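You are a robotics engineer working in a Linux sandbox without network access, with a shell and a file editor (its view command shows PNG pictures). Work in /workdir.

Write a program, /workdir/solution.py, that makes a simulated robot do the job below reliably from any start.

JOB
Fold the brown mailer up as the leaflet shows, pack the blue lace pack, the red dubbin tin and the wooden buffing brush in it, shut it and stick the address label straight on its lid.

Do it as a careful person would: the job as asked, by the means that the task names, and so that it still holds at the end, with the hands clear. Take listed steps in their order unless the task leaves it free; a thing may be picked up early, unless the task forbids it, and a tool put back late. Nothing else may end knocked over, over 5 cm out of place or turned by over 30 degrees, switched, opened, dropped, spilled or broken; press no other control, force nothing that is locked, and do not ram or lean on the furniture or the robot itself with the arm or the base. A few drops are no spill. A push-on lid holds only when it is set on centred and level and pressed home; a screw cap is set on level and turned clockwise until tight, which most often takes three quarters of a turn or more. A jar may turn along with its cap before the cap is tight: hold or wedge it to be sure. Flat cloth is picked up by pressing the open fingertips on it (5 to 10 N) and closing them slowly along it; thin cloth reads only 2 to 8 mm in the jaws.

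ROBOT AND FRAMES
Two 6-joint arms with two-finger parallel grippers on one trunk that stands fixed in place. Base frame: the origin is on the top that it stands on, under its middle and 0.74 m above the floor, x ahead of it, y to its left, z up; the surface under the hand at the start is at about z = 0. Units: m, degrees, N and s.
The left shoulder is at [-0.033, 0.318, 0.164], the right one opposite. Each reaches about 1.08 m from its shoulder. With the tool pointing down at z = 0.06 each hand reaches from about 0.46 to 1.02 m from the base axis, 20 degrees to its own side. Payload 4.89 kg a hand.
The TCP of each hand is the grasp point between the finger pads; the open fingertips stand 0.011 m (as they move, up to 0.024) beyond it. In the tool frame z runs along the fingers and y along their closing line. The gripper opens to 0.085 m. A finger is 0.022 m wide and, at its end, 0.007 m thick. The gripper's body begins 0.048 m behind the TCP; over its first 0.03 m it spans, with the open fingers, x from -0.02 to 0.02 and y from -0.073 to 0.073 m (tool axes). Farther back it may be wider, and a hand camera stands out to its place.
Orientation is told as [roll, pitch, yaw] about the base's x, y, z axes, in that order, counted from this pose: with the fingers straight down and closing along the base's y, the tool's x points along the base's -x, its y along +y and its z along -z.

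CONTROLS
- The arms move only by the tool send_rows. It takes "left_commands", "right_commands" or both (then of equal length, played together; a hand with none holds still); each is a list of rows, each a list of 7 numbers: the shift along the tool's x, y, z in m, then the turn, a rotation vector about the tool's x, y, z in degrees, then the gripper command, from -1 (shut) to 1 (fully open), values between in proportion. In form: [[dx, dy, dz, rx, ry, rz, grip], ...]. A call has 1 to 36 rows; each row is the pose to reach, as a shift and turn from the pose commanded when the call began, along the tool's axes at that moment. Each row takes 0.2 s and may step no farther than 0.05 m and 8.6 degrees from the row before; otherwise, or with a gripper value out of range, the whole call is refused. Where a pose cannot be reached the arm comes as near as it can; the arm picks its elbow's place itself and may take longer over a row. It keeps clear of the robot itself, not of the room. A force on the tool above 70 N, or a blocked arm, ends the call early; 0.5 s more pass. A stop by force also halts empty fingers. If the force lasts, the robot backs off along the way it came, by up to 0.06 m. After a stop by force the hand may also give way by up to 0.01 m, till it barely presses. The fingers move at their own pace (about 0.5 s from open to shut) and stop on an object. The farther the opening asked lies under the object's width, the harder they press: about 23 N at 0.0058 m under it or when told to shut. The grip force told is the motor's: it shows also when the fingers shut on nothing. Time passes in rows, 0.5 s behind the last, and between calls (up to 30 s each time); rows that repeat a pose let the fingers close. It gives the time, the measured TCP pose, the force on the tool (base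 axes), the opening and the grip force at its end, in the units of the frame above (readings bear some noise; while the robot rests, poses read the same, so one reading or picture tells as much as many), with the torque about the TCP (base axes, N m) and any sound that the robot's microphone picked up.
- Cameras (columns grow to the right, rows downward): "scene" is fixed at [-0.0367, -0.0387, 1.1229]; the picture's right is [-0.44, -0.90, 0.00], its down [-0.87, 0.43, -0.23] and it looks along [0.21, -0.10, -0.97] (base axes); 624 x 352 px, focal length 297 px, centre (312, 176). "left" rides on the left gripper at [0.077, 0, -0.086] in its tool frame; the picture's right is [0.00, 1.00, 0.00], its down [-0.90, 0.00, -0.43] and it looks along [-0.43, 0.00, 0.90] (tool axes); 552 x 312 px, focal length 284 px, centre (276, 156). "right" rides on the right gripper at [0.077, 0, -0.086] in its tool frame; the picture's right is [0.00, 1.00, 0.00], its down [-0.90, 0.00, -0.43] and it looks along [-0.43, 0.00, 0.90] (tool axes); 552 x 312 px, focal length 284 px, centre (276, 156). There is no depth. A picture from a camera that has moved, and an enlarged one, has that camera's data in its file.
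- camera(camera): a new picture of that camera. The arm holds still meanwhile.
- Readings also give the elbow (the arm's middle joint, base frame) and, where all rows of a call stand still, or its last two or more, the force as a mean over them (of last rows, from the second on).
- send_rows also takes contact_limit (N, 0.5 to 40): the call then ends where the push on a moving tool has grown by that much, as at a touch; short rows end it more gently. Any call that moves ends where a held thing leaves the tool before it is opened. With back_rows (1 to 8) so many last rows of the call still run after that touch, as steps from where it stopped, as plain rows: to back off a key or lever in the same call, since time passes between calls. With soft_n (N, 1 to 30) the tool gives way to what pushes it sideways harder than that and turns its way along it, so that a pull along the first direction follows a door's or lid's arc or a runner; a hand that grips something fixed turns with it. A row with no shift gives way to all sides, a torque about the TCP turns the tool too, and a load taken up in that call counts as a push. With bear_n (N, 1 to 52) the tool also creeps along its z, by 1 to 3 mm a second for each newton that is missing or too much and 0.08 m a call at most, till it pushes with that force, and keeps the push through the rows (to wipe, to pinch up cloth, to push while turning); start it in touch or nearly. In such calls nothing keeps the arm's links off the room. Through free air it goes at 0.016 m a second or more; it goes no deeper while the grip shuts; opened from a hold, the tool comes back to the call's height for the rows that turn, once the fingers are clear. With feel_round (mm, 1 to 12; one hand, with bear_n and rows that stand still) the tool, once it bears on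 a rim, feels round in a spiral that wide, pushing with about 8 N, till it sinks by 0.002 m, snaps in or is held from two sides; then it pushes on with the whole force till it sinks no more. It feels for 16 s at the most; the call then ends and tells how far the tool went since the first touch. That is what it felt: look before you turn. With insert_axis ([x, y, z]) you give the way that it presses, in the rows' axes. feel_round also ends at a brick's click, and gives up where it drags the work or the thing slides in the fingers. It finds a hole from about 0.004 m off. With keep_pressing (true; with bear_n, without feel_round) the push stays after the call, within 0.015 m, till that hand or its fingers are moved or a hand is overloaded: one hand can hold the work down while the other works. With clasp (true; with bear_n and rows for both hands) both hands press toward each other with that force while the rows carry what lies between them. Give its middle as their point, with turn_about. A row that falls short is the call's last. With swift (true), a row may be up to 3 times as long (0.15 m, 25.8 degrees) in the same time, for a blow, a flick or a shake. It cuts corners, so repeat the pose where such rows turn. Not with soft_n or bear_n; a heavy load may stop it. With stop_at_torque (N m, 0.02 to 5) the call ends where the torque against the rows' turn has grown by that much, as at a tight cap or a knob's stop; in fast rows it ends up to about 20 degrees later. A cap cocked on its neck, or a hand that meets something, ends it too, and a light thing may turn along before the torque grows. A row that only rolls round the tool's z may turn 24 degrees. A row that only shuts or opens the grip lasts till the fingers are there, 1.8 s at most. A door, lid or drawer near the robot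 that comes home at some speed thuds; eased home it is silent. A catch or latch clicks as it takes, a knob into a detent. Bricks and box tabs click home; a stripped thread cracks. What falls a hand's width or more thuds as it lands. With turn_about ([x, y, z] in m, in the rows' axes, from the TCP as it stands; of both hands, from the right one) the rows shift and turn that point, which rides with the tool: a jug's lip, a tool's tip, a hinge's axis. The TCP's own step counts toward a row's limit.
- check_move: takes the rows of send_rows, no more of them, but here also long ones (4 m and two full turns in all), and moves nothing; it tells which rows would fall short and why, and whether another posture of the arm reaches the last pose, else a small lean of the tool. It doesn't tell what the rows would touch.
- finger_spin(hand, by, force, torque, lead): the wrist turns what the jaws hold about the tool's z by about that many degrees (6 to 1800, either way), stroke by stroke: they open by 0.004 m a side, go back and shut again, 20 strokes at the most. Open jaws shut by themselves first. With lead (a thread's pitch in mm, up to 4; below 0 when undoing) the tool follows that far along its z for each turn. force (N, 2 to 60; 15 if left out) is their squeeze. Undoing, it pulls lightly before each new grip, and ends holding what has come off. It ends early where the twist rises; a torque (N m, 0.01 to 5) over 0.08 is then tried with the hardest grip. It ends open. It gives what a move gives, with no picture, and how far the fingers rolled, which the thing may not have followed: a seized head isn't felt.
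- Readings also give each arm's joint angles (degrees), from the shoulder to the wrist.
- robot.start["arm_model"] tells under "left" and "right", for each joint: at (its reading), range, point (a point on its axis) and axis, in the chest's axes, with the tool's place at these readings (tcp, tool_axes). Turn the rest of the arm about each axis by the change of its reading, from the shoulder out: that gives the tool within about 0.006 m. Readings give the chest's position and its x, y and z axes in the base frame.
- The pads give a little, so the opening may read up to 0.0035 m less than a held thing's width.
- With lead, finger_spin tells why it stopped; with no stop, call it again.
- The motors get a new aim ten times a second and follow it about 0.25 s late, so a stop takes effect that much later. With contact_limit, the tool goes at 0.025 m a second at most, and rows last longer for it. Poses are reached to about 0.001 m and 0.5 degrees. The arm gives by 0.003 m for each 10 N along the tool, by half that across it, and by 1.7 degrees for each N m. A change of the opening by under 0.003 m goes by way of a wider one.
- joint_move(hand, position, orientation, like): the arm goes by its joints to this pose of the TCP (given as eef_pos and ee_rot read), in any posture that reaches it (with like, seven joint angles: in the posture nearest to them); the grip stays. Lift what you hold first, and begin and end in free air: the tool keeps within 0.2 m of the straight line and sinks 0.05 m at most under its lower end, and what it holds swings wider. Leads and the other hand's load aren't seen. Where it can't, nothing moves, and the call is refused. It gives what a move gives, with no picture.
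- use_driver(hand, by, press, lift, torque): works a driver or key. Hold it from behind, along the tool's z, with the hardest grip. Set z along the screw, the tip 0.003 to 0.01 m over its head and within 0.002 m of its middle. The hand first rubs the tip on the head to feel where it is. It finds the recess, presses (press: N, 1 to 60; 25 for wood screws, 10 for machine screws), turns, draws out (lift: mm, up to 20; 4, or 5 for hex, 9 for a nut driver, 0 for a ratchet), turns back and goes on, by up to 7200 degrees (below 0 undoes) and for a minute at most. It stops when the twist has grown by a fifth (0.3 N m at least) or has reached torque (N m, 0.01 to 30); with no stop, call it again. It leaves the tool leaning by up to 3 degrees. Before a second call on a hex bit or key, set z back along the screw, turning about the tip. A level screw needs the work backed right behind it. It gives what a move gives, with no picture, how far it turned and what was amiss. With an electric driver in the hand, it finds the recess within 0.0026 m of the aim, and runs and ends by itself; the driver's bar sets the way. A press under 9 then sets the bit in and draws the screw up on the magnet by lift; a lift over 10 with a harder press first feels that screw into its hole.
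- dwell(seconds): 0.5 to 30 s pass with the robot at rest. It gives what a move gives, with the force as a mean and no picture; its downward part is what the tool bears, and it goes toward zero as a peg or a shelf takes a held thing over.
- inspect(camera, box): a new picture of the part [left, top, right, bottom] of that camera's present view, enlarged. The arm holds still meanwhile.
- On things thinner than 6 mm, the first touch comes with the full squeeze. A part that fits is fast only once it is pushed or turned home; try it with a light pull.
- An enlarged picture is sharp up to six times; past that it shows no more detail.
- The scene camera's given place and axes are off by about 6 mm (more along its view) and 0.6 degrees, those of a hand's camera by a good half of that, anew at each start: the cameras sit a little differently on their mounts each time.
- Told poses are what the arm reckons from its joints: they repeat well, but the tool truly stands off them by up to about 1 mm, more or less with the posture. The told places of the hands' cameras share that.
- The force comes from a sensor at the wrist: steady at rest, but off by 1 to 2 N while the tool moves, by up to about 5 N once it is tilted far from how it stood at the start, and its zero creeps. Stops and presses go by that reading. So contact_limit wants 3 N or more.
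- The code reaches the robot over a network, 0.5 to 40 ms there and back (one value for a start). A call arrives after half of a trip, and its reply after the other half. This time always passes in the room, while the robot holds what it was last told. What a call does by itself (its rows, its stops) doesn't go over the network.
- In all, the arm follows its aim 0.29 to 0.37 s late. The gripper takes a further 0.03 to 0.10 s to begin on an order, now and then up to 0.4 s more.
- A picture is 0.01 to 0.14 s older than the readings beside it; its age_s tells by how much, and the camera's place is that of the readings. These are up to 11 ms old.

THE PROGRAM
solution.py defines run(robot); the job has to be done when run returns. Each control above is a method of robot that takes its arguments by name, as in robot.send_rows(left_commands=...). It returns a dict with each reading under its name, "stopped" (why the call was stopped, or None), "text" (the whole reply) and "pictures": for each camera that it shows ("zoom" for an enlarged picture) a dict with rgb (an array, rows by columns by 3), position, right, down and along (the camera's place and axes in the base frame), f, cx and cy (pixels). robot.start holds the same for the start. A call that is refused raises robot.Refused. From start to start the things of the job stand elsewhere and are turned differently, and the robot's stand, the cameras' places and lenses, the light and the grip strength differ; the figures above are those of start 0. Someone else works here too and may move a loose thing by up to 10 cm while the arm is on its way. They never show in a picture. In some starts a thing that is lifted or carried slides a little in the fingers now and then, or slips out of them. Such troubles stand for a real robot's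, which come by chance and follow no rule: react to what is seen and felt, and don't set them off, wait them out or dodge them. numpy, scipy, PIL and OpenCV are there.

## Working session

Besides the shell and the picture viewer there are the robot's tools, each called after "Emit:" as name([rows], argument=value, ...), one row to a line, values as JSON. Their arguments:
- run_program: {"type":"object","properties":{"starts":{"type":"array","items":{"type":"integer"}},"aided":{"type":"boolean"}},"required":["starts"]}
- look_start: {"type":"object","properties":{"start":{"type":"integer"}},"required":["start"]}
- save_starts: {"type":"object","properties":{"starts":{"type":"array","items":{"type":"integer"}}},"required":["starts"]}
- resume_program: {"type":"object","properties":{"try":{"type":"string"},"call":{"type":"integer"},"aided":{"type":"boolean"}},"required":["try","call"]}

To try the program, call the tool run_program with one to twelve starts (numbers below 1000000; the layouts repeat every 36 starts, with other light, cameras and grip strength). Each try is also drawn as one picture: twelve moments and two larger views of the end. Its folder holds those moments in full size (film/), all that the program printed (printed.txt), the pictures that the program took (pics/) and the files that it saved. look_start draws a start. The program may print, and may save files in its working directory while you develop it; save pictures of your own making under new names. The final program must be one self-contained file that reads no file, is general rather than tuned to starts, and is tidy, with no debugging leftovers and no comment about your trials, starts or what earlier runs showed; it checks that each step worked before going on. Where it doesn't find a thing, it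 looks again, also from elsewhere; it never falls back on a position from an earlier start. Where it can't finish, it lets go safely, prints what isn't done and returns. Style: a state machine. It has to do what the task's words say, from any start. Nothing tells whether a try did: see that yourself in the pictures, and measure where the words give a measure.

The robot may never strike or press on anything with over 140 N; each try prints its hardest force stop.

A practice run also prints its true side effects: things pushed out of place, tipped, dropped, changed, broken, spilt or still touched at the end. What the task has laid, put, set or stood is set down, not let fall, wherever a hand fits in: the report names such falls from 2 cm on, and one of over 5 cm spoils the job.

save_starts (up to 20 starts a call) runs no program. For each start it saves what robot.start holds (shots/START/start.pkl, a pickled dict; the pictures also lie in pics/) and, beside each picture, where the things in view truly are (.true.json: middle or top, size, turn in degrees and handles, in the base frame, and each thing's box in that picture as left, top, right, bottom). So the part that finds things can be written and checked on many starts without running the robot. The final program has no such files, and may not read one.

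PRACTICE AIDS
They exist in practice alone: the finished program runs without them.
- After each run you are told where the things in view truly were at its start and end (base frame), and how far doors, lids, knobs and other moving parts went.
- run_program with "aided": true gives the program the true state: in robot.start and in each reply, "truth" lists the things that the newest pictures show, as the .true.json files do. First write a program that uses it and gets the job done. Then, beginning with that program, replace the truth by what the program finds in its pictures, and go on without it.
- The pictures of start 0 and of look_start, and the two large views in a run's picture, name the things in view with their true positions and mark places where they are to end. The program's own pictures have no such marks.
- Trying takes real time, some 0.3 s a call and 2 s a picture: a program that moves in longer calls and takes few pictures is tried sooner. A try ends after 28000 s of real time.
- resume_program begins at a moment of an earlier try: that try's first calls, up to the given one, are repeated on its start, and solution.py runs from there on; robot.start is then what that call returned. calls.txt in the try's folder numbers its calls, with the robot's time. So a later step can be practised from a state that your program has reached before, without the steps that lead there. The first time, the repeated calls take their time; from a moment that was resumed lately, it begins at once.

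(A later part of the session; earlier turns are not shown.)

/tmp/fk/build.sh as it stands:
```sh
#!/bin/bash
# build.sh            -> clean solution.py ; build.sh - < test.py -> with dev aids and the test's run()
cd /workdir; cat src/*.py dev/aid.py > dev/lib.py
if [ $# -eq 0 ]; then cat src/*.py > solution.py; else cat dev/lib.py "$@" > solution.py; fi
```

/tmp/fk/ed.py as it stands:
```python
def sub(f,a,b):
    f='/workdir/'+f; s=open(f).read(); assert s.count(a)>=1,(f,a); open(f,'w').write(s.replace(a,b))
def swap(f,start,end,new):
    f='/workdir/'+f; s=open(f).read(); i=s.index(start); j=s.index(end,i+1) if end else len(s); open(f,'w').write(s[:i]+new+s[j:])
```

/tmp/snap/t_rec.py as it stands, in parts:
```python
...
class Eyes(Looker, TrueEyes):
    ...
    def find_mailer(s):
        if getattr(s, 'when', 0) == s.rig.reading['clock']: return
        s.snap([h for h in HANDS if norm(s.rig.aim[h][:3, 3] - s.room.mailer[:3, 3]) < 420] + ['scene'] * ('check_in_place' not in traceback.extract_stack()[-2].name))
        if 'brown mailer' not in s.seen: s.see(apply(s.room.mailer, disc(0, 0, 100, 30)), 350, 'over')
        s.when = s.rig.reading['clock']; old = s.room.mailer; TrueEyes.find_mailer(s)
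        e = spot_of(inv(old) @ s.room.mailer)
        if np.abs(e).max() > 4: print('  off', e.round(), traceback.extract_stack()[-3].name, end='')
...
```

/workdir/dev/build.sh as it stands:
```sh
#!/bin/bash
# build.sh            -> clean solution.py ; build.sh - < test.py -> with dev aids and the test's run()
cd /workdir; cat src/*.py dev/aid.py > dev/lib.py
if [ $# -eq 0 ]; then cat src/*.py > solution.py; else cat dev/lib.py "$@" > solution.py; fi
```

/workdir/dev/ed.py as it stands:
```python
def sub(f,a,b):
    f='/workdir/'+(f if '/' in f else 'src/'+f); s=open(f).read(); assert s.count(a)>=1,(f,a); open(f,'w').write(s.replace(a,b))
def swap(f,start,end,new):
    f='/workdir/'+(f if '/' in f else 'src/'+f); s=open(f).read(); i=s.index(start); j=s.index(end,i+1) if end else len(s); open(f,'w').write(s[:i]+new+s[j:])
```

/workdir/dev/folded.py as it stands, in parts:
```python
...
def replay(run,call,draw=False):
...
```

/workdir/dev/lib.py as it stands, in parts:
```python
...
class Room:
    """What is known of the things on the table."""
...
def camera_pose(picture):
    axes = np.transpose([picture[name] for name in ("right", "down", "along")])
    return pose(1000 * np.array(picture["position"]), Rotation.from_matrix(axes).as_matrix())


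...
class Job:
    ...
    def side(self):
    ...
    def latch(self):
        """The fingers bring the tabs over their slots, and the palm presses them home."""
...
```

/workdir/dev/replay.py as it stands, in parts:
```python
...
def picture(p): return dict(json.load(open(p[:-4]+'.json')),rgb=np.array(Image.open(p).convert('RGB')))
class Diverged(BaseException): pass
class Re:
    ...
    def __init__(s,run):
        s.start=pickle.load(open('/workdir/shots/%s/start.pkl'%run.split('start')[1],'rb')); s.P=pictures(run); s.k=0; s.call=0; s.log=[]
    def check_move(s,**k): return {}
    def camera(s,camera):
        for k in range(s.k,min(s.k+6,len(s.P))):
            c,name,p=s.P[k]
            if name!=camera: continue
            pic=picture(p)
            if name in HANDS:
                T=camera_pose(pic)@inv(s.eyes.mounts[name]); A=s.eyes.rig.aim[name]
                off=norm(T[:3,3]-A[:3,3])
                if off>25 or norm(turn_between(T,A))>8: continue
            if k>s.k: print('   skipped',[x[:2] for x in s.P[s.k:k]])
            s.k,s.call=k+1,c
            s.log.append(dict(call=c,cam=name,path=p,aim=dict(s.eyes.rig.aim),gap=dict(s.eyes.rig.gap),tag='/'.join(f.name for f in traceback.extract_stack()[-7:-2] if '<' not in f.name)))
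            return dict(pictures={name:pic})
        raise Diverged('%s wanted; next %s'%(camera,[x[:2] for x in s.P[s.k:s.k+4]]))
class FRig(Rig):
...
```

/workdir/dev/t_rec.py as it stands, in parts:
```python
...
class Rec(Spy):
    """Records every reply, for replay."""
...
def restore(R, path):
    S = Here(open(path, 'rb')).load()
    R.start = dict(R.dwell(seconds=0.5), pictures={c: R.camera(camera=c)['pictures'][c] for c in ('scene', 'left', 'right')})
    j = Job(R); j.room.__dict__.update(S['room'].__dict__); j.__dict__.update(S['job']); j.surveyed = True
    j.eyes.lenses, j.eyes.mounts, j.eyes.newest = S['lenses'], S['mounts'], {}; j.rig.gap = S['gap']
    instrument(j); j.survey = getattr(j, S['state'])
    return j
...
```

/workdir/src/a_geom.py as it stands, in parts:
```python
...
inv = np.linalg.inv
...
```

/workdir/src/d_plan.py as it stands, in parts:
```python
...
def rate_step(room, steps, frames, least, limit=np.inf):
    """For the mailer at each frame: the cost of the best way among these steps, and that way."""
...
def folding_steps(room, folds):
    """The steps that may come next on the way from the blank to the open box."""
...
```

View /workdir/pics/m.png

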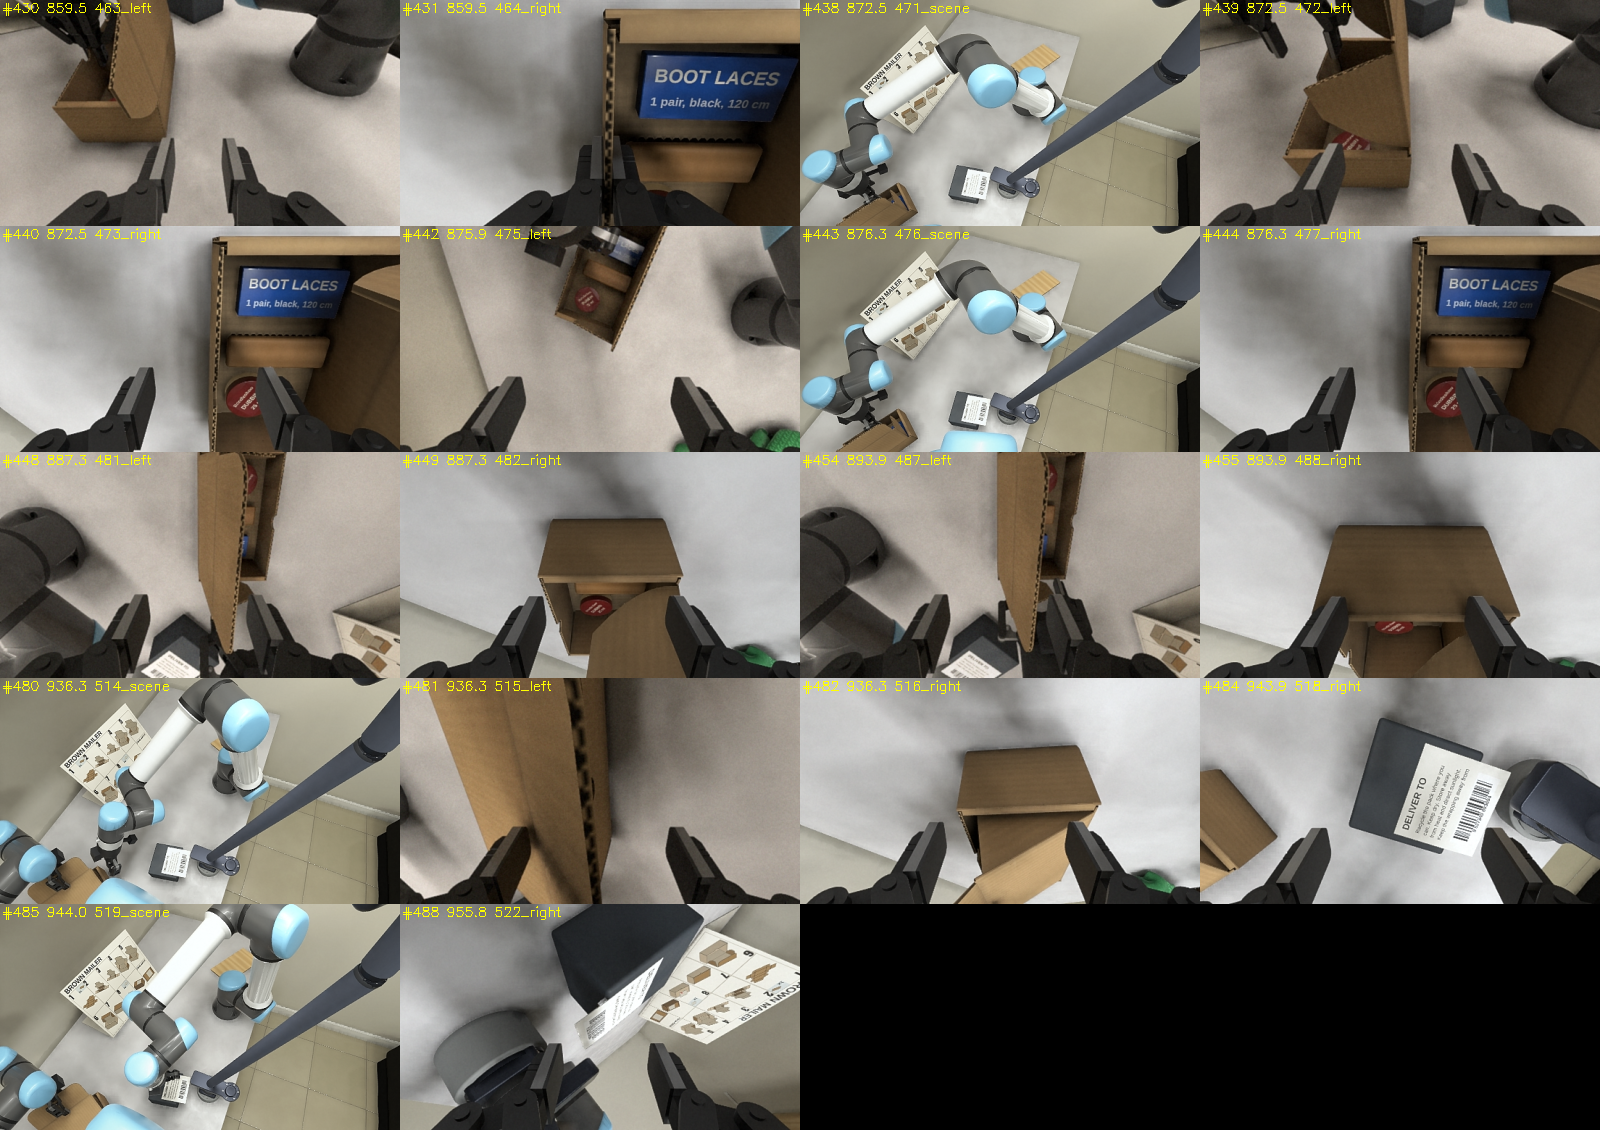

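```bash
cd /workdir; sed -n '/^def side_steps/,/^def goods_grip/p' src/c_strokes.py | head -75; sed -n '/^def wing_steps/,/^def label_peel/p' src/c_strokes.py
```

```text
def side_steps(folds, side, raised):
    """One hand holds the front wall upright and tips the mailer. The other stands the back wall up by its
    wing, gets under the side flap, raises it and rolls the inner wall over with one finger. A flap that
    is already `raised` and curled is taken from astride instead. The fingers rise a little as they squeeze
    the two walls together, so that the tabs do not jam on the floor."""
    def raising(angle, radius, lean):
        return key(under_panel((103.3, -10, 1.5), X, angle, radius, 8), 270, lean, 0)

    def astride(z, gap, outer=106.0, wall=90):
        return hinge((103.3, 0, 1.5), Y, 90 - wall) @ tool((outer - gap / 2, -6, z), 270, gap=gap), gap

    def rolling(angle, outer):
        x, z = 96.6 - 48 * sin(angle) + 1.5 * cos(angle), 78.5 + 48 * cos(angle) + 1.5 * sin(angle)
        return astride(z, outer - x, outer)

    s, second = SIDES[side], f"{OTHER[side]} inner wall" in folds
    by_wing = [] if second else [(205, 135, 120), (143, 135, 136), (143, 60, 140), (200, 55, 135)]
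    if raised < 25:
        lifting = dict(come=[leaning(*place) for place in ((215, 0, 70), *by_wing, (295, -10, 70), (288, -10, 10))],
                       under=[leaning(243, -10, 10), raising(14, 140, 45)],
                       lift=[raising(a, 143 - a / 5, 55 - a / 2) for a in (28, 42, 56, 70, 84, 96)],
                       curl=[rolling(25, 105), rolling(50, 112), rolling(75, 112), rolling(95, 109)])
    else:
        lifting = dict(come=[astride(z, 84, 118, raised) for z in (150, 68)],
                       lift=[astride(68, 74, 106, a) for a in np.linspace(raised, 90, 6)], curl=[])
    stroke = Stroke(bears=(90, 0, 0), **lifting,
                    roll=[rolling(a, 106) for a in (115, 135, 150, 158)] + [astride(26, 32)],
                    squeeze=[astride(z, gap) for z, gap in ((26, 28), (27, 24), (28, 20), (29, 16), (30, 12))],
                    home=[astride(7, 12)],
                    leave=[key((100, -6, z), 270, gap=30) for z in (26, 110)])
    changes = {("lift", k): {f"{side} outer wall": max(a, raised)} for k, a in ((0, 20), (2, 56), (5, 90))}
    changes[END] = {f"{side} {name}": 90 for name in SIDE_PANELS}
    roll, foot, heel = (9, 95, 105) if second else (7, 200, 185)
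    tip = front_pinches(side_holds(s), roll * s, [(-foot * s, 0, 0)], heel)
    return [Step("side", folds, [stroke.on_side(s)], changes, hold=(tip, None))]


def wing_steps(folds, side):
    """One finger sweeps a wing round, and the other backs the lid for the last of the way."""
    def fingers(x, front, back):
        return key((x, (front + back) / 2, 143), 180, 65, 0, back - front)

    def at(angle, back):
        x, y, _ = (92.3, 59, 0) + 45 * heading(-angle) + 1.5 * heading(90 - angle)
        return fingers(x + 4.6, y - 7 * (angle < 90), back)

    stroke = Stroke(
        come=[fingers(195, 95, 125)],
        fold=[fingers(142, 90, 120), at(0, 95), at(30, 85), at(60, 80), at(90, 78), at(115, 74), at(135, 68),
              at(158, 60.5)],
        leave=[at(120, 78), at(85, 80), fingers(135, 15, 80)])
    s = SIDES[side]
    hold = front_pinches([(-30 * s, 0), (-55 * s, 0), (-45 * s, -20 * s)])
    return [Step("wing", folds, [stroke.on_side(s)], {END: {f"{side} lid wing": 90}}, hold=(hold, None))]


def shutting_steps(folds):
    """The hand creases the tuck flap in a pinch. Astride the lid's corner, one finger then
    guides the flap in behind the front wall while the other brings the lid down."""
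    def stroke(x):
        def point(lid, tuck, beyond, off):
            """The point that far beyond the flap's crease, and off the card's outer side."""
            poses = panel_poses({"back wall": 90, "lid": lid, "tuck flap": tuck})
            return apply(poses["tuck flap" if beyond > 0 else "lid"], (x, 250.5 + beyond, -off))

        def pinch(lid, tuck, beyond=32.0, gap=0.0):
            return key(point(lid, tuck, beyond, -1.5), 180, lid + tuck, 270, gap)

        def front_at(tip, lean, gap):
            return key(tip + rot(X, lean) @ Y * gap / 2, 180, lean, 270, gap)

        def astride(lid, tuck, beyond=47.0):
            front = point(lid, tuck, beyond, 0)
            span = point(lid, tuck, -55, 0) - front
            return front_at(front, atan2(span[2], span[1]), norm(span))
def wing_steps(folds, side):
    """One finger sweeps a wing round, and the other backs the lid for the last of the way."""
    def fingers(x, front, back):
        return key((x, (front + back) / 2, 143), 180, 65, 0, back - front)

    def at(angle, back):
        x, y, _ = (92.3, 59, 0) + 45 * heading(-angle) + 1.5 * heading(90 - angle)
        return fingers(x + 4.6, y - 7 * (angle < 90), back)

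    stroke = Stroke(
        come=[fingers(195, 95, 125)],
        fold=[fingers(142, 90, 120), at(0, 95), at(30, 85), at(60, 80), at(90, 78), at(115, 74), at(135, 68),
              at(158, 60.5)],
        leave=[at(120, 78), at(85, 80), fingers(135, 15, 80)])
    s = SIDES[side]
    hold = front_pinches([(-30 * s, 0), (-55 * s, 0), (-45 * s, -20 * s)])
    return [Step("wing", folds, [stroke.on_side(s)], {END: {f"{side} lid wing": 90}}, hold=(hold, None))]


def shutting_steps(folds):
    """The hand creases the tuck flap in a pinch. Astride the lid's corner, one finger then
    guides the flap in behind the front wall while the other brings the lid down."""
    def stroke(x):
        def point(lid, tuck, beyond, off):
            """The point that far beyond the flap's crease, and off the card's outer side."""
            poses = panel_poses({"back wall": 90, "lid": lid, "tuck flap": tuck})
            return apply(poses["tuck flap" if beyond > 0 else "lid"], (x, 250.5 + beyond, -off))

        def pinch(lid, tuck, beyond=32.0, gap=0.0):
            return key(point(lid, tuck, beyond, -1.5), 180, lid + tuck, 270, gap)

        def front_at(tip, lean, gap):
            return key(tip + rot(X, lean) @ Y * gap / 2, 180, lean, 270, gap)

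        def astride(lid, tuck, beyond=47.0):
            front = point(lid, tuck, beyond, 0)
            span = point(lid, tuck, -55, 0) - front
            return front_at(front, atan2(span[2], span[1]), norm(span))

        def closing(lid, lean, off=0.0, behind=55.0):
            return front_at(point(lid, 0, -behind, off) - rot(X, lean) @ Y * 80, lean, 80)

        return Stroke(
            abs(x),
            come=[pinch(-2, 0, 100, 60)],
            take=[(pinch(-3, 0)[0], 60.0)],
            crease=[pinch(-3, a) for a in (0, 16, 32, 48, 64)],
            ease=[pinch(-3, a) for a in (48, 33)],
            over=[pinch(-3, 33, 85, 30), front_at(point(0, 33, 80, 30), 0, 60), front_at(point(0, 33, 57, 20), -10, 75)],
            guide=[front_at(point(lid, tuck, beyond, off), lean, 75) for lid, tuck, beyond, off, lean in
                   ((2, 36, 56, 5, -10), (8, 58, 54, 2, -10), (14, 78, 53, 0, -10), (26, 90, 51, 0, -5))]
            + [astride(*angles) for angles in ((39, 97), (45, 110), (49, 118), (58, 118), (66, 117, 37))],
            close=[closing(76, 6), closing(86, 8)],
            home=[closing(86, 8, 10), closing(86, 12, 10, 30), closing(90, 12, 0, 30)],
            leave=[closing(90, 12, 55, 40)])

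    work = [way for x in (0, -40) for way in stroke(x).either_way()]
    return [Step("shut", folds, [way.on_side(s) for way in work], {END: {"lid": 90, "tuck flap": 90}},
                 hold=([rim_press().on_side(s)], None)) for s in (1, -1)]


def rim_press():
    """Fingertips pressed on the top of a side wall, clear of the lid's way."""
    over, near, on = (key((x, -5, z), 0, 24, 0, gap=70) for x, z in ((135, 125), (106.5, 88), (106.5, 77.5)))
    return Stroke(0, (90, 0, 0), come=[over, near], on=[on], leave=[near, over])


def goods_grip(name):
    return tool((0, 0, 7), 270, 12, 270, GOODS[name][0])


def goods_picks(name):
    """One of the goods taken across its width, in its own frame. Taken a little askew, it turns into line."""
    grip, wide = goods_grip(name), GOODS[name][0] + 26
    stroke = Stroke(come=[(shifted(grip, up * Z), wide) for up in (70, 25, 0)], leave=[(shifted(grip, 55 * Z), 0.0)])
    if name == "dubbin tin":
        return [stroke.changed(lying(0, 0, turn)) for turn in range(0, 360, 30)]
    return [stroke.changed(lying(0, 0, turn + askew), cost=8 * abs(askew)) for turn in (0, 180) for askew in (0, -12, 12)]


def goods_placing(name):
    """The hand is too wide to stand upright beside a side wall, so there it leans to the middle."""
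    width, (x, y) = GOODS[name][0], PACKED_AT[name]
    s = np.sign(x) * (abs(x) > 30)
    down = pose((x, y, CARD + 0.5)) @ hinge((-s * width / 2, 0, 0), Y, -22 * s) @ goods_grip(name)
    over, low = (shifted(down, (-inward * s, -min(y, 5), up)) for inward, up in ((14, 105), (8, 14)))
    return Stroke(bears=(x, y, 0), come=[(over, 0.0), (low, 0.0)], down=[(down, 0.0)],
                  leave=[(T, width + 6) for T in (down, shifted(down, (-5 * s, 0, 18)), over)])


def label_pinch(aside, camera, bend, rolls=(0, 0, 0), up=0.0):
    """A pinch on the label's free right corner, in the label's frame, with that corner
    bent up and each third of the label's width rolled up."""
    toward = 270 + aside
    T = hinge((0, -LABEL[1] / 6, 0), X, -bend) @ tool((38, -31 - abs(aside) / 12, 0), toward + camera, 90, toward)
    for x, roll in zip(LABEL[0] * np.array([1, -1, -3]) / 6, -np.diff(rolls, append=0)):
        T = hinge((x, 0, 0), Y, -roll) @ T
    return shifted(T, up * Z), 0.0


def label_peel(aside, camera, bend):
```

```bash
cd /workdir/dev; python - <<'E'
from ed import sub
sub('dev/replay.py',"s.call=0; s.log=[]","s.call=0; s.log=[]\n        for c,p in s.start['pictures'].items(): p['rgb']=picture('/workdir/runs/%s/pics/000_%s.png'%(run,c))['rgb']")
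E
cp lib.py /tmp/lib_095.py; mkdir -p /tmp/old; cp lib.py replay.py /tmp/old/; (cd /tmp/old; OMP_NUM_THREADS=1 timeout 280 python replay.py 095_start261 > /tmp/r261.txt 2>&1 &) ; (cd /tmp/old; OMP_NUM_THREADS=1 timeout 500 python replay.py 095_start258 > /tmp/r258.txt 2>&1 &)
cat > t_side.py <<'E'
def run(robot):
    import types
    m = sys.modules[Room.__module__] = types.ModuleType(Room.__module__); m.__dict__.update(globals())
    R = Rec(robot); j = restore(R, '/tmp/rp/095_start263/139_side.pkl')
    j.side(); j.latch()
E
mkdir -p /workdir/dev/rp; cp /tmp/rp/095_start263/139_side.pkl rp/; sed -i 's#/tmp/rp/095_start263/#/workdir/dev/rp/#' t_side.py; ./build.sh dev/t_rec.py dev/t_side.py; cat calls.py
```

```text
"""calls.py RUN a b : readings and true angles for calls a..b"""
import sys
from lib import *
from data import replies,at
run,a,b=sys.argv[1],int(sys.argv[2]),int(sys.argv[3]); R=replies(run); T={}; last={}
V=lambda v:','.join('%.0f'%x for x in v)
for i,r in enumerate(R):
    for t in r.get('truth') or []: T[t['name'].replace('brown mailer ','')]=t
    if not a<=i<=b or 'left_eef_pos' not in r: continue
    TRUE.clear(); TRUE.update(T); M=true_pose('brown mailer'); s='#%d t%.0f M(%s)'%(i,r['clock'],V(spot_of(M)))
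    for h in HANDS:
        P=inv(M)@at(r,h); g=1000*r[h+'_finger_gap']
        s+=' %s(%s g%.0f F%s)'%(h[0],V(apply(P,(0,0,finger_length(g)))),g,V(M[:3,:3].T@r[h+'_contact_force']))
    for n in PANELS:
        v=T.get(n,{}).get('now')
        if v is not None and abs(v-last.get(n,0))>1.5: s+=' %s=%.0f'%(SHORT(n),v); last[n]=v
    print(s,(r.get('stopped') or '')[11:60],r.get('heard',''))
```

Emit:
resume_program(try="095_start263", call=139, aided=true)

```text
start 263: the program ran to its end; ended at 346 s after 29 calls; force stops 0; side effects: none; picture: runs/097_start263/film.png
truly, at the start (base frame, m): brown mailer middle [0.183, -0.243, 0.002], turned 114.0 degrees; blue lace pack middle [0.174, 0.279, 0.018], turned -168.0 degrees; brown mailer inside top [0.179, -0.245, 0.003], turned 114.0 degrees; red dubbin tin middle [0.194, 0.192, 0.018], turned -172.0 degrees; wooden buffing brush middle [0.224, 0.106, 0.019], turned -161.0 degrees; address label middle [0.221, -0.58, 0.075], turned 83.0 degrees; brown mailer left inner wall middle [0.273, -0.449, 0.002], turned to 0.0 degrees (shut 90.0, open 0.0); label feeder middle [0.185, -0.576, 0.038], turned 83.0 degrees; brown mailer left wall top middle [0.257, -0.411, 0.002], turned to 0.0 degrees (shut 90.0, open 0.0); brown mailer left front ear middle [0.322, -0.32, 0.002], turned to -0.0 degrees (shut 90.0, open 0.0); brown mailer left outer wall middle [0.24, -0.373, 0.002], turned to -0.0 degrees (shut 90.0, open 0.0)
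truly, at the end (base frame, m): brown mailer middle [0.299, -0.206, 0.002], turned -115.0 degrees; brown mailer inside top [0.303, -0.208, 0.003], turned -115.0 degrees; red dubbin tin middle [0.194, 0.192, 0.018], turned -172.0 degrees; wooden buffing brush middle [0.224, 0.106, 0.019], turned -161.0 degrees; address label middle [0.221, -0.58, 0.075], turned 83.0 degrees; brown mailer left wall top middle [0.342, -0.116, 0.079], turned to 80.2 degrees (shut 90.0, open 0.0); brown mailer left lid wing middle [0.418, -0.128, 0.135], turned to 0.6 degrees (shut 90.0, open 0.0); brown mailer front wall middle [0.246, -0.181, 0.04], turned to 90.0 degrees (shut 90.0, open 0.0); brown mailer left inner wall middle [0.34, -0.119, 0.042], turned to 99.2 degrees (shut 90.0, open 0.0); brown mailer left outer wall middle [0.343, -0.113, 0.04], turned to 89.7 degrees (shut 90.0, open 0.0); brown mailer left front ear middle [0.312, -0.102, 0.039], turned to 89.5 degrees (shut 90.0, open 0.0); brown mailer left back ear middle [0.375, -0.131, 0.042], turned to 89.6 degrees (shut 90.0, open 0.0); brown mailer right front ear middle [0.186, -0.292, 0.039], turned to -15.2 degrees (shut 90.0, open 0.0); brown mailer lid middle [0.366, -0.238, 0.135], turned to 0.4 degrees (shut 90.0, open 0.0); brown mailer back wall middle [0.357, -0.233, 0.04], turned to 83.3 degrees (shut 90.0, open 0.0); brown mailer right lid wing middle [0.315, -0.347, 0.135], turned to 0.4 degrees (shut 90.0, open 0.0)
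truly, parts that move: brown mailer left inner wall turns from 90 (shut) to 0 (open) degrees: 0 at the start, 0 to 111 on the way, 99.2 at the end; brown mailer left wall top turns from 90 (shut) to 0 (open) degrees: 0 at the start, -0.8 to 80.4 on the way, 80.2 at the end; brown mailer left front ear turns from 90 (shut) to 0 (open) degrees: -0 at the start, -33.2 to 90 on the way, 89.5 at the end; brown mailer left outer wall turns from 90 (shut) to 0 (open) degrees: -0 at the start, -0.1 to 90.3 on the way, 89.7 at the end; brown mailer right front ear turns from 90 (shut) to 0 (open) degrees: -0 at the start, -33.2 to -0 on the way, -15.2 at the end; brown mailer right inner wall turns from 90 (shut) to 0 (open) degrees: 0 at the start, 0 to 0 on the way, 0 at the end; brown mailer right wall top turns from 90 (shut) to 0 (open) degrees: 0 at the start, 0 to 0.8 on the way, 0.8 at the end; brown mailer right outer wall turns from 90 (shut) to 0 (open) degrees: -0 at the start, -0 to 5.3 on the way, 0.3 at the end
```

```bash
cd /workdir/dev; python calls.py $(ls ../runs | tail -1) 0 60 | cut -c1-200; cut -c1-330 /tmp/r261.txt; tail -n +53 /tmp/r258.txt | cut -c1-130
```

```text
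#0 t304 M(299,-207,-115) l(-222,2,69 g0 F-0,-3,-1) r(-78,-44,158 g85 F0,0,0) fw=88 bw=74 lfe=87 lbe=80  
#1 t306 M(299,-207,-115) l(-222,2,69 g0 F-0,-3,-1) r(-78,-44,158 g85 F0,0,0)  
#5 t309 M(299,-207,-115) l(-222,2,69 g0 F0,-2,-1) r(36,-69,100 g60 F-0,0,0) rfe=-15  
#6 t310 M(299,-207,-115) l(-220,2,70 g0 F0,-3,-1) r(36,-69,100 g60 F-0,0,0)  
#9 t312 M(299,-207,-115) l(-220,2,70 g0 F0,-3,-0) r(36,-59,44 g60 F0,0,0)  
#10 t314 M(299,-207,-115) l(-220,2,70 g0 F-0,-3,-1) r(36,-59,38 g3 F-0,0,0) fw=90  
#14 t319 M(299,-207,-115) l(-291,-9,10 g0 F-0,-2,0) r(36,-59,38 g3 F-0,0,-0) bw=88 rbe=-16  
#15 t321 M(299,-208,-115) l(-292,-10,10 g0 F0,-2,-0) r(41,-60,56 g3 F-1,0,-1) fw=87 row=5  
#16 t322 M(299,-208,-115) l(-245,-10,27 g0 F-0,-3,-1) r(41,-60,56 g3 F-0,1,-1) low=2  
#17 t324 M(300,-207,-115) l(-244,-10,27 g0 F-0,-2,-2) r(36,-59,39 g3 F0,0,1) fw=90 bw=86 row=0 low=13 lwt=7 liw=6  
#18 t327 M(300,-207,-116) l(-101,-13,126 g0 F-1,-2,0) r(37,-59,39 g3 F1,0,0) bw=82 lfe=90 lbe=90 low=90  
#19 t332 M(299,-206,-115) l(-92,-6,26 g32 F1,-1,2) r(37,-59,39 g3 F-1,1,-0) lwt=75 liw=84  
#20 t335 M(300,-205,-115) l(-99,-6,29 g13 F4,-1,-1) r(37,-59,39 g3 F-4,1,1) lwt=69 liw=108  
#21 t336 M(300,-205,-115) l(-100,-6,29 g9 F4,-1,0) r(37,-59,39 g3 F-3,0,1) liw=111  
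#22 t338 M(299,-205,-115) l(-100,-4,8 g9 F2,-4,20) r(37,-59,39 g3 F-4,1,-1) lwt=80 liw=101  
#23 t339 M(299,-206,-115) l(-101,-4,7 g10 F2,-6,26) r(36,-59,39 g3 F-3,1,-1)  click, click
#24 t340 M(299,-206,-115) l(-101,-4,8 g9 F2,-1,2) r(36,-59,39 g3 F-2,0,-0)  
#25 t341 M(299,-206,-115) l(-101,-5,9 g30 F1,-1,4) r(37,-59,39 g3 F-1,-0,-0)  
#26 t342 M(299,-206,-115) l(-102,-6,26 g30 F-0,-0,-0) r(37,-59,39 g3 F-0,1,1)  
#27 t344 M(299,-206,-115) l(-103,-6,110 g30 F0,-0,-1) r(37,-59,39 g3 F-1,1,0)  
#28 t345 M(299,-206,-115) l(-102,-6,110 g30 F-0,-0,0) r(37,-58,44 g60 F0,0,0)  
#29 t346 M(299,-206,-115) l(-102,-6,110 g30 F0,-1,0) r(37,-68,100 g60 F0,1,0)  
#0 survey DIVERGED left wanted; next [(8, 'left'), (11, 'left'), (13, 'right'), (15, 'right')]
#387 plan @438,283,-73
#388 wing l
#397 verify @439,282,-73 fw=89 rfe=90 lfe=90 bw=91 l=4 tf=5 rbe=90 rlw=0 lbe=90 llw=93 low=90 lwt=90 liw=90 row=90 rwt=90 riw=90
#408 plan @439,281,-73
#410 drag r> to 399,281,59
#415 plan @401,284,58
#423 wing l
#431 verify @400,284,59 fw=90 rfe=90 lfe=90 bw=90 l=4 tf=0 rbe=90 rlw=90 lbe=90 llw=96 low=90 lwt=90 liw=90 row=90 rwt=90 riw=90
#440 plan @400,284,59
   skipped [(442, 'left'), (443, 'scene'), (444, 'right')]
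#440 shut l
#455 verify @384,301,62 fw=90 rfe=90 lfe=90 bw=91 l=90 tf=90 rbe=90 rlw=88 lbe=90 llw=101 low=90 lwt=90 liw=90 row=90 rwt=90 riw=9
#482 plan @384,302,62
#482 peel r
#488 stick r
#498 verify @384,306,64 fw=90 rfe=90 lfe=90 bw=90 l=89 tf=90 rbe=90 rlw=88 lbe=90 llw=101 low=90 lwt=90 liw=90 row=90 rwt=90 riw=9
#509 plan @384,306,64
#509 smooth l
#512 verify DIVERGED left wanted; next [(536, 'scene'), (537, 'left'), (539, 'left'), (542, 'left')]
```

```bash
cd /workdir/dev; python - <<'E'
from ed import sub
sub('dev/replay.py',"        raise Diverged(","""        if 'look_at' in [f.name for f in traceback.extract_stack()] and s.P[s.k][1]==camera:
            print('   snapped',s.P[s.k][:2]); s.eyes.rig.aim[camera]=camera_pose(picture(s.P[s.k][2]))@inv(s.eyes.mounts[camera]); return s.camera(camera)
        raise Diverged(""")
E
cp replay.py /tmp/old/; (cd /tmp/old; OMP_NUM_THREADS=1 timeout 330 python replay.py 095_start261 > /tmp/r261.txt 2>&1 &) 
cp /tmp/rp/095_start263/185_plan.pkl rp/
cat > t_side.py <<'E'
def run(robot):
    import types
    m = sys.modules[Room.__module__] = types.ModuleType(Room.__module__); m.__dict__.update(globals())
    R = Rec(robot); j = restore(R, '/workdir/dev/rp/185_plan.pkl')
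    room = j.room; room.shunned = []; j.eyes.find_mailer()
    j.way = rate_step(room, [s for s in folding_steps(room, room.folds) if s.name == 'side'], room.mailer[None], 0)[1][0]
    j.side(); j.latch()
E
./build.sh dev/t_rec.py dev/t_side.py
```

```text
(no output)
```

Emit:
resume_program(try="095_start263", call=185, aided=true)

```text
start 263: the program ran to its end; ended at 423 s after 40 calls; force stops 0; side effects: none; picture: runs/098_start263/film.png
truly, at the start (base frame, m): brown mailer middle [0.183, -0.243, 0.002], turned 114.0 degrees; blue lace pack middle [0.174, 0.279, 0.018], turned -168.0 degrees; brown mailer inside top [0.179, -0.245, 0.003], turned 114.0 degrees; red dubbin tin middle [0.194, 0.192, 0.018], turned -172.0 degrees; wooden buffing brush middle [0.224, 0.106, 0.019], turned -161.0 degrees; address label middle [0.221, -0.58, 0.075], turned 83.0 degrees; brown mailer left inner wall middle [0.273, -0.449, 0.002], turned to 0.0 degrees (shut 90.0, open 0.0); label feeder middle [0.185, -0.576, 0.038], turned 83.0 degrees; brown mailer left wall top middle [0.257, -0.411, 0.002], turned to 0.0 degrees (shut 90.0, open 0.0); brown mailer left front ear middle [0.322, -0.32, 0.002], turned to -0.0 degrees (shut 90.0, open 0.0); brown mailer left outer wall middle [0.24, -0.373, 0.002], turned to -0.0 degrees (shut 90.0, open 0.0)
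truly, at the end (base frame, m): brown mailer middle [0.3, -0.206, 0.002], turned -115.0 degrees; brown mailer inside top [0.303, -0.207, 0.003], turned -115.0 degrees; red dubbin tin middle [0.194, 0.192, 0.018], turned -172.0 degrees; wooden buffing brush middle [0.224, 0.106, 0.019], turned -161.0 degrees; address label middle [0.221, -0.58, 0.075], turned 83.0 degrees; brown mailer left inner wall middle [0.349, -0.101, 0.081], turned to 72.1 degrees (shut 90.0, open 0.0); brown mailer left lid wing middle [0.421, -0.129, 0.134], turned to 0.7 degrees (shut 90.0, open 0.0); brown mailer left wall top middle [0.364, -0.068, 0.065], turned to 37.8 degrees (shut 90.0, open 0.0); brown mailer front wall middle [0.245, -0.18, 0.04], turned to 88.0 degrees (shut 90.0, open 0.0); brown mailer left front ear middle [0.312, -0.1, 0.04], turned to 86.8 degrees (shut 90.0, open 0.0); brown mailer left back ear middle [0.379, -0.128, 0.042], turned to 80.5 degrees (shut 90.0, open 0.0); brown mailer left outer wall middle [0.354, -0.09, 0.032], turned to 51.0 degrees (shut 90.0, open 0.0); brown mailer right front ear middle [0.185, -0.291, 0.038], turned to -15.2 degrees (shut 90.0, open 0.0); brown mailer lid middle [0.37, -0.239, 0.135], turned to -0.0 degrees (shut 90.0, open 0.0); brown mailer back wall middle [0.358, -0.233, 0.04], turned to 82.1 degrees (shut 90.0, open 0.0); brown mailer tuck flap middle [0.381, -0.244, 0.226], turned to 1.0 degrees (shut 90.0, open 0.0)
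truly, parts that move: brown mailer left inner wall turns from 90 (shut) to 0 (open) degrees: 0 at the start, 0 to 120.3 on the way, 72.1 at the end; brown mailer left wall top turns from 90 (shut) to 0 (open) degrees: 0 at the start, -0.6 to 70 on the way, 37.8 at the end; brown mailer left front ear turns from 90 (shut) to 0 (open) degrees: -0 at the start, -0 to 90 on the way, 86.8 at the end; brown mailer left outer wall turns from 90 (shut) to 0 (open) degrees: -0 at the start, -0 to 90.3 on the way, 51 at the end; brown mailer left back ear turns from 90 (shut) to 0 (open) degrees: 79.6 at the start, 79.6 to 90 on the way, 80.5 at the end; brown mailer front wall turns from 90 (shut) to 0 (open) degrees: 88 at the start, 86.6 to 90.1 on the way, 88 at the end; brown mailer left lid wing turns from 90 (shut) to 0 (open) degrees: 0.2 at the start, 0.2 to 0.8 on the way, 0.7 at the end; brown mailer lid turns from 90 (shut) to 0 (open) degrees: 0.5 at the start, -0 to 1.1 on the way, -0 at the end
```

```bash
cd /workdir/dev; python calls.py $(ls ../runs | tail -1) 0 70 | cut -c1-200; cut -c1-330 /tmp/r261.txt; sed -n 1,121p ../src/b_mailer.py | sed -n 5,75p
```

```text
#0 t374 M(300,-205,-115) l(-147,-15,280 g85 F0,-0,-0) r(39,-68,99 g60 F-1,0,-0) fw=88 bw=82 rbe=-16 lfe=87 liw=71  
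#1 t375 M(300,-205,-115) l(-147,-15,280 g85 F0,-0,0) r(39,-68,99 g60 F-1,0,-0)  
#8 t377 M(300,-205,-115) l(-147,-15,280 g85 F0,-0,0) r(39,-69,100 g60 F-0,0,0) rfe=-15 lbe=81  
#9 t380 M(300,-205,-115) l(-176,-5,135 g85 F0,-2,0) r(39,-68,100 g60 F-0,-0,0) low=51 lwt=38  
#12 t382 M(300,-205,-115) l(-176,-5,135 g85 F0,-2,-0) r(40,-59,45 g60 F-0,-0,0)  
#13 t383 M(300,-206,-115) l(-176,-6,135 g85 F0,-2,-0) r(39,-59,39 g3 F-0,0,0) fw=90  
#17 t385 M(300,-206,-115) l(-124,-5,71 g85 F0,-2,-0) r(39,-59,39 g3 F-0,0,1)  
#18 t387 M(300,-206,-115) l(-69,-5,68 g74 F-1,-1,-1) r(39,-59,39 g3 F1,-0,0) bw=80 lfe=90 low=89  
#19 t389 M(300,-206,-115) l(-90,-5,26 g32 F0,-0,1) r(39,-59,39 g3 F-0,0,0) lwt=54 liw=103  
#20 t393 M(300,-205,-115) l(-99,-5,30 g12 F1,-1,-1) r(39,-59,39 g3 F-2,0,0) lwt=57 liw=120  
#21 t394 M(300,-206,-115) l(-100,-5,30 g9 F-0,-0,-1) r(39,-59,39 g3 F0,-0,0) lwt=60  
#22 t396 M(300,-206,-115) l(-100,-4,9 g9 F-3,-5,25) r(39,-60,39 g3 F-1,0,-0) lwt=63 liw=117  
#23 t397 M(300,-206,-115) l(-100,-3,10 g9 F0,-2,2) r(39,-59,39 g3 F-0,0,0)  
#24 t398 M(300,-206,-115) l(-100,-2,11 g30 F0,-0,4) r(39,-59,39 g3 F1,0,0) lwt=61 liw=110  
#25 t399 M(300,-206,-115) l(-100,-5,26 g30 F1,-0,-1) r(39,-59,39 g3 F-1,0,0) bw=82 lwt=58  
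#26 t403 M(300,-206,-115) l(-100,-5,30 g14 F1,-1,0) r(39,-59,39 g3 F-1,1,0) liw=117  
#27 t404 M(300,-206,-115) l(-100,-5,29 g9 F1,-0,-0) r(39,-59,39 g3 F-1,0,0) lwt=60 liw=120  
#28 t406 M(300,-206,-115) l(-100,-3,9 g9 F-1,-4,25) r(39,-60,39 g3 F2,-1,4) lwt=67 liw=113  
#29 t407 M(300,-206,-115) l(-100,-2,9 g9 F2,-2,0) r(39,-59,39 g3 F-3,2,0)  
#30 t408 M(300,-206,-115) l(-100,-2,11 g30 F0,1,2) r(39,-59,39 g3 F1,1,0) lwt=63 liw=108  
#31 t409 M(300,-206,-115) l(-100,-5,25 g30 F1,-1,-1) r(39,-59,39 g3 F-1,0,0) lwt=58 liw=110  
#32 t412 M(300,-206,-115) l(-100,-5,30 g14 F2,-1,-1) r(38,-59,39 g3 F-1,0,0) liw=118  
#33 t414 M(300,-206,-115) l(-100,-5,30 g9 F1,-0,-0) r(39,-59,39 g3 F-1,0,0) liw=120  
#34 t416 M(300,-206,-115) l(-100,-2,11 g9 F-2,-2,27) r(39,-59,39 g3 F1,-0,1) lwt=68 liw=112  
#35 t416 M(300,-207,-116) l(-101,-4,11 g9 F-1,-2,-0) r(39,-59,39 g3 F1,1,0)  
#36 t418 M(300,-206,-115) l(-100,-1,12 g30 F1,-1,0) r(39,-59,39 g3 F-0,0,0) lwt=60 liw=110  
#37 t418 M(300,-206,-115) l(-100,-5,26 g30 F1,-0,-1) r(39,-59,39 g3 F-1,0,0) lwt=58  
#38 t420 M(300,-206,-115) l(-100,-6,110 g30 F0,-1,-1) r(39,-59,39 g3 F1,-0,1) lfe=87 low=51 lwt=38 liw=72  
#39 t422 M(300,-206,-115) l(-100,-6,110 g30 F1,-1,-0) r(39,-60,44 g60 F-0,-0,0) fw=88  
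#40 t423 M(300,-206,-115) l(-100,-6,110 g30 F1,-1,-0) r(40,-69,100 g60 F0,0,-0)  
   snapped (8, 'left')
#0 survey table -420,-925,395,1040 walls -445,-950,551,1065 leaflet@-296,335,88 board@221,735,123 feeder@127,-45,95 label@167,-42,95 lace pack@144,683,28 dubbin tin@223,730,-10 buffing brush@295,784,36['-60,-915..110,-685', '160,-905..350,-675'] @117,270,-2
#42 plan @118,269,-2
#42 drag r_ to 224,227,4
#48 plan @224,244,11
#57 front_wall r
#67 verify @225,245,10 fw=87 rfe=8 lfe=-15
#80 plan @225,245,10
#80 drag r> to 345,185,82
#84 plan @344,185,82
#92 lift_lid l
#101 verify @343,183,82 fw=93 rfe=-13 lfe=-14 bw=60 l=-3 tf=0 rbe=-0 rlw=-0 lbe=0 llw=0
#120 plan @342,183,82
#120 drag l> to 302,103,106
#124 plan @303,123,106
#132 back_wall l
#142 verify @303,122,106 fw=82 rfe=-12 lfe=-12 bw=85 l=7 tf=9 rbe=-12 rlw=-1 lbe=-12 llw=0
#151 plan !!there is no room for the hands @303,122,106
#151 recover
#151 plan !!there is no room for the hands @304,122,106
#151 recover
# --------------------------------------------------------------------------

CARD = 3.0
SIDES = {"right": 1, "left": -1}
SIDE_PANELS = ("front ear", "back ear", "outer wall", "wall top", "inner wall")
GOODS = {"lace pack": (42, 90, 17), "dubbin tin": (53, 53, 18), "buffing brush": (34, 100, 19)}
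PACKED_AT = {"lace pack": (-59, 6), "dubbin tin": (56, -14), "buffing brush": (-3, 6)}
LABEL, LABEL_AT = (100, 92), (15, 2, 79)


def both_halves(points):
    return points + [(-x, y) for x, y in points[::-1]]


def make_panels():
    """name: (parent, nearest point of its crease, outline) on the flat blank."""
    panels = {
        "floor": (None, None, both_halves([(103.3, -58.9), (103.3, 58.9)])),
        "front wall": ("floor", (0, -58.9), both_halves([(100, -135.5), (100, -58.9)])),
        "back wall": ("floor", (0, 58.9), both_halves([(100, 58.9), (100, 136.1)])),
        "lid": ("back wall", (0, 136.1), both_halves([(93, 136.1), (93, 250.5)])),
        "tuck flap": ("lid", (0, 250.5), both_halves([(88, 250.5), (88, 298), (85, 309.5), (76.5, 318), (65, 321)])),
    }
    ear = [(100, 61), (151, 61), (154, 65), (154, 117), (130, 131), (100, 133)]
    right = {
        "front ear": ("front wall", 100, [(x, -y) for x, y in ear[::-1]]),
        "back ear": ("back wall", 100, ear),
        "outer wall": ("floor", 103.3, [(103.3, -60), (180.3, -60), (180.3, 60), (103.3, 60)]),
        "wall top": ("outer wall", 180.3, [(180.3, -56.5), (187, -56.5), (187, 56.5), (180.3, 56.5)]),
        "inner wall": ("wall top", 187, [(187, -56.2), (260, -53), (260, 53), (187, 56.2)]),
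        "lid wing": ("lid", 92.3, [(92.3, 138), (104, 139), (118, 144), (130, 152), (145, 167), (160, 187),
                                   (160.5, 220), (92.3, 243)]),
    }
    for side, s in SIDES.items():
        for name, (parent, crease, outline) in right.items():
            parent = parent if parent not in right else f"{side} {parent}"
            panels[f"{side} {name}"] = (parent, (s * crease, 0), [(s * x, y) for x, y in outline[::s]])
    return {name: (parent, crease, np.array([(x, y, CARD / 2) for x, y in outline]))
            for name, (parent, crease, outline) in panels.items()}


PANELS = make_panels()


def panel_poses(folds):
    """Where the folds (name: degrees) take each panel of the flat blank."""
    poses = {}
    for name, (parent, crease, _) in PANELS.items():
        poses[name] = poses.get(parent, np.eye(4))
        if folds.get(name):
            axis = np.sign([crease[1], -crease[0], 0])
            poses[name] = poses[name] @ hinge((*crease, CARD / 2), axis, folds[name])
    return poses


def along_outline(corners, spacing):
    """Points round a polygon, its corners among them."""
    ends = np.roll(corners, -1, 0)
    return np.vstack([np.linspace(a, b, int(norm(b - a) // spacing) + 1, endpoint=False)
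                      for a, b in zip(corners, ends)])


def mailer_rim(folds):
    """Points along the panels' edges. Folding the front wall leaves its ears splayed a little."""
    folds = {**{f"{side} front ear": -12 * ("front wall" in folds) for side in SIDES}, **folds}
    points = np.vstack([apply(T, along_outline(PANELS[name][2], 30)) for name, T in panel_poses(folds).items()])
    return points[np.unique(np.round(points / 12), axis=0, return_index=True)[1]]


class Box:
    """A block between two corners of its own frame."""
```

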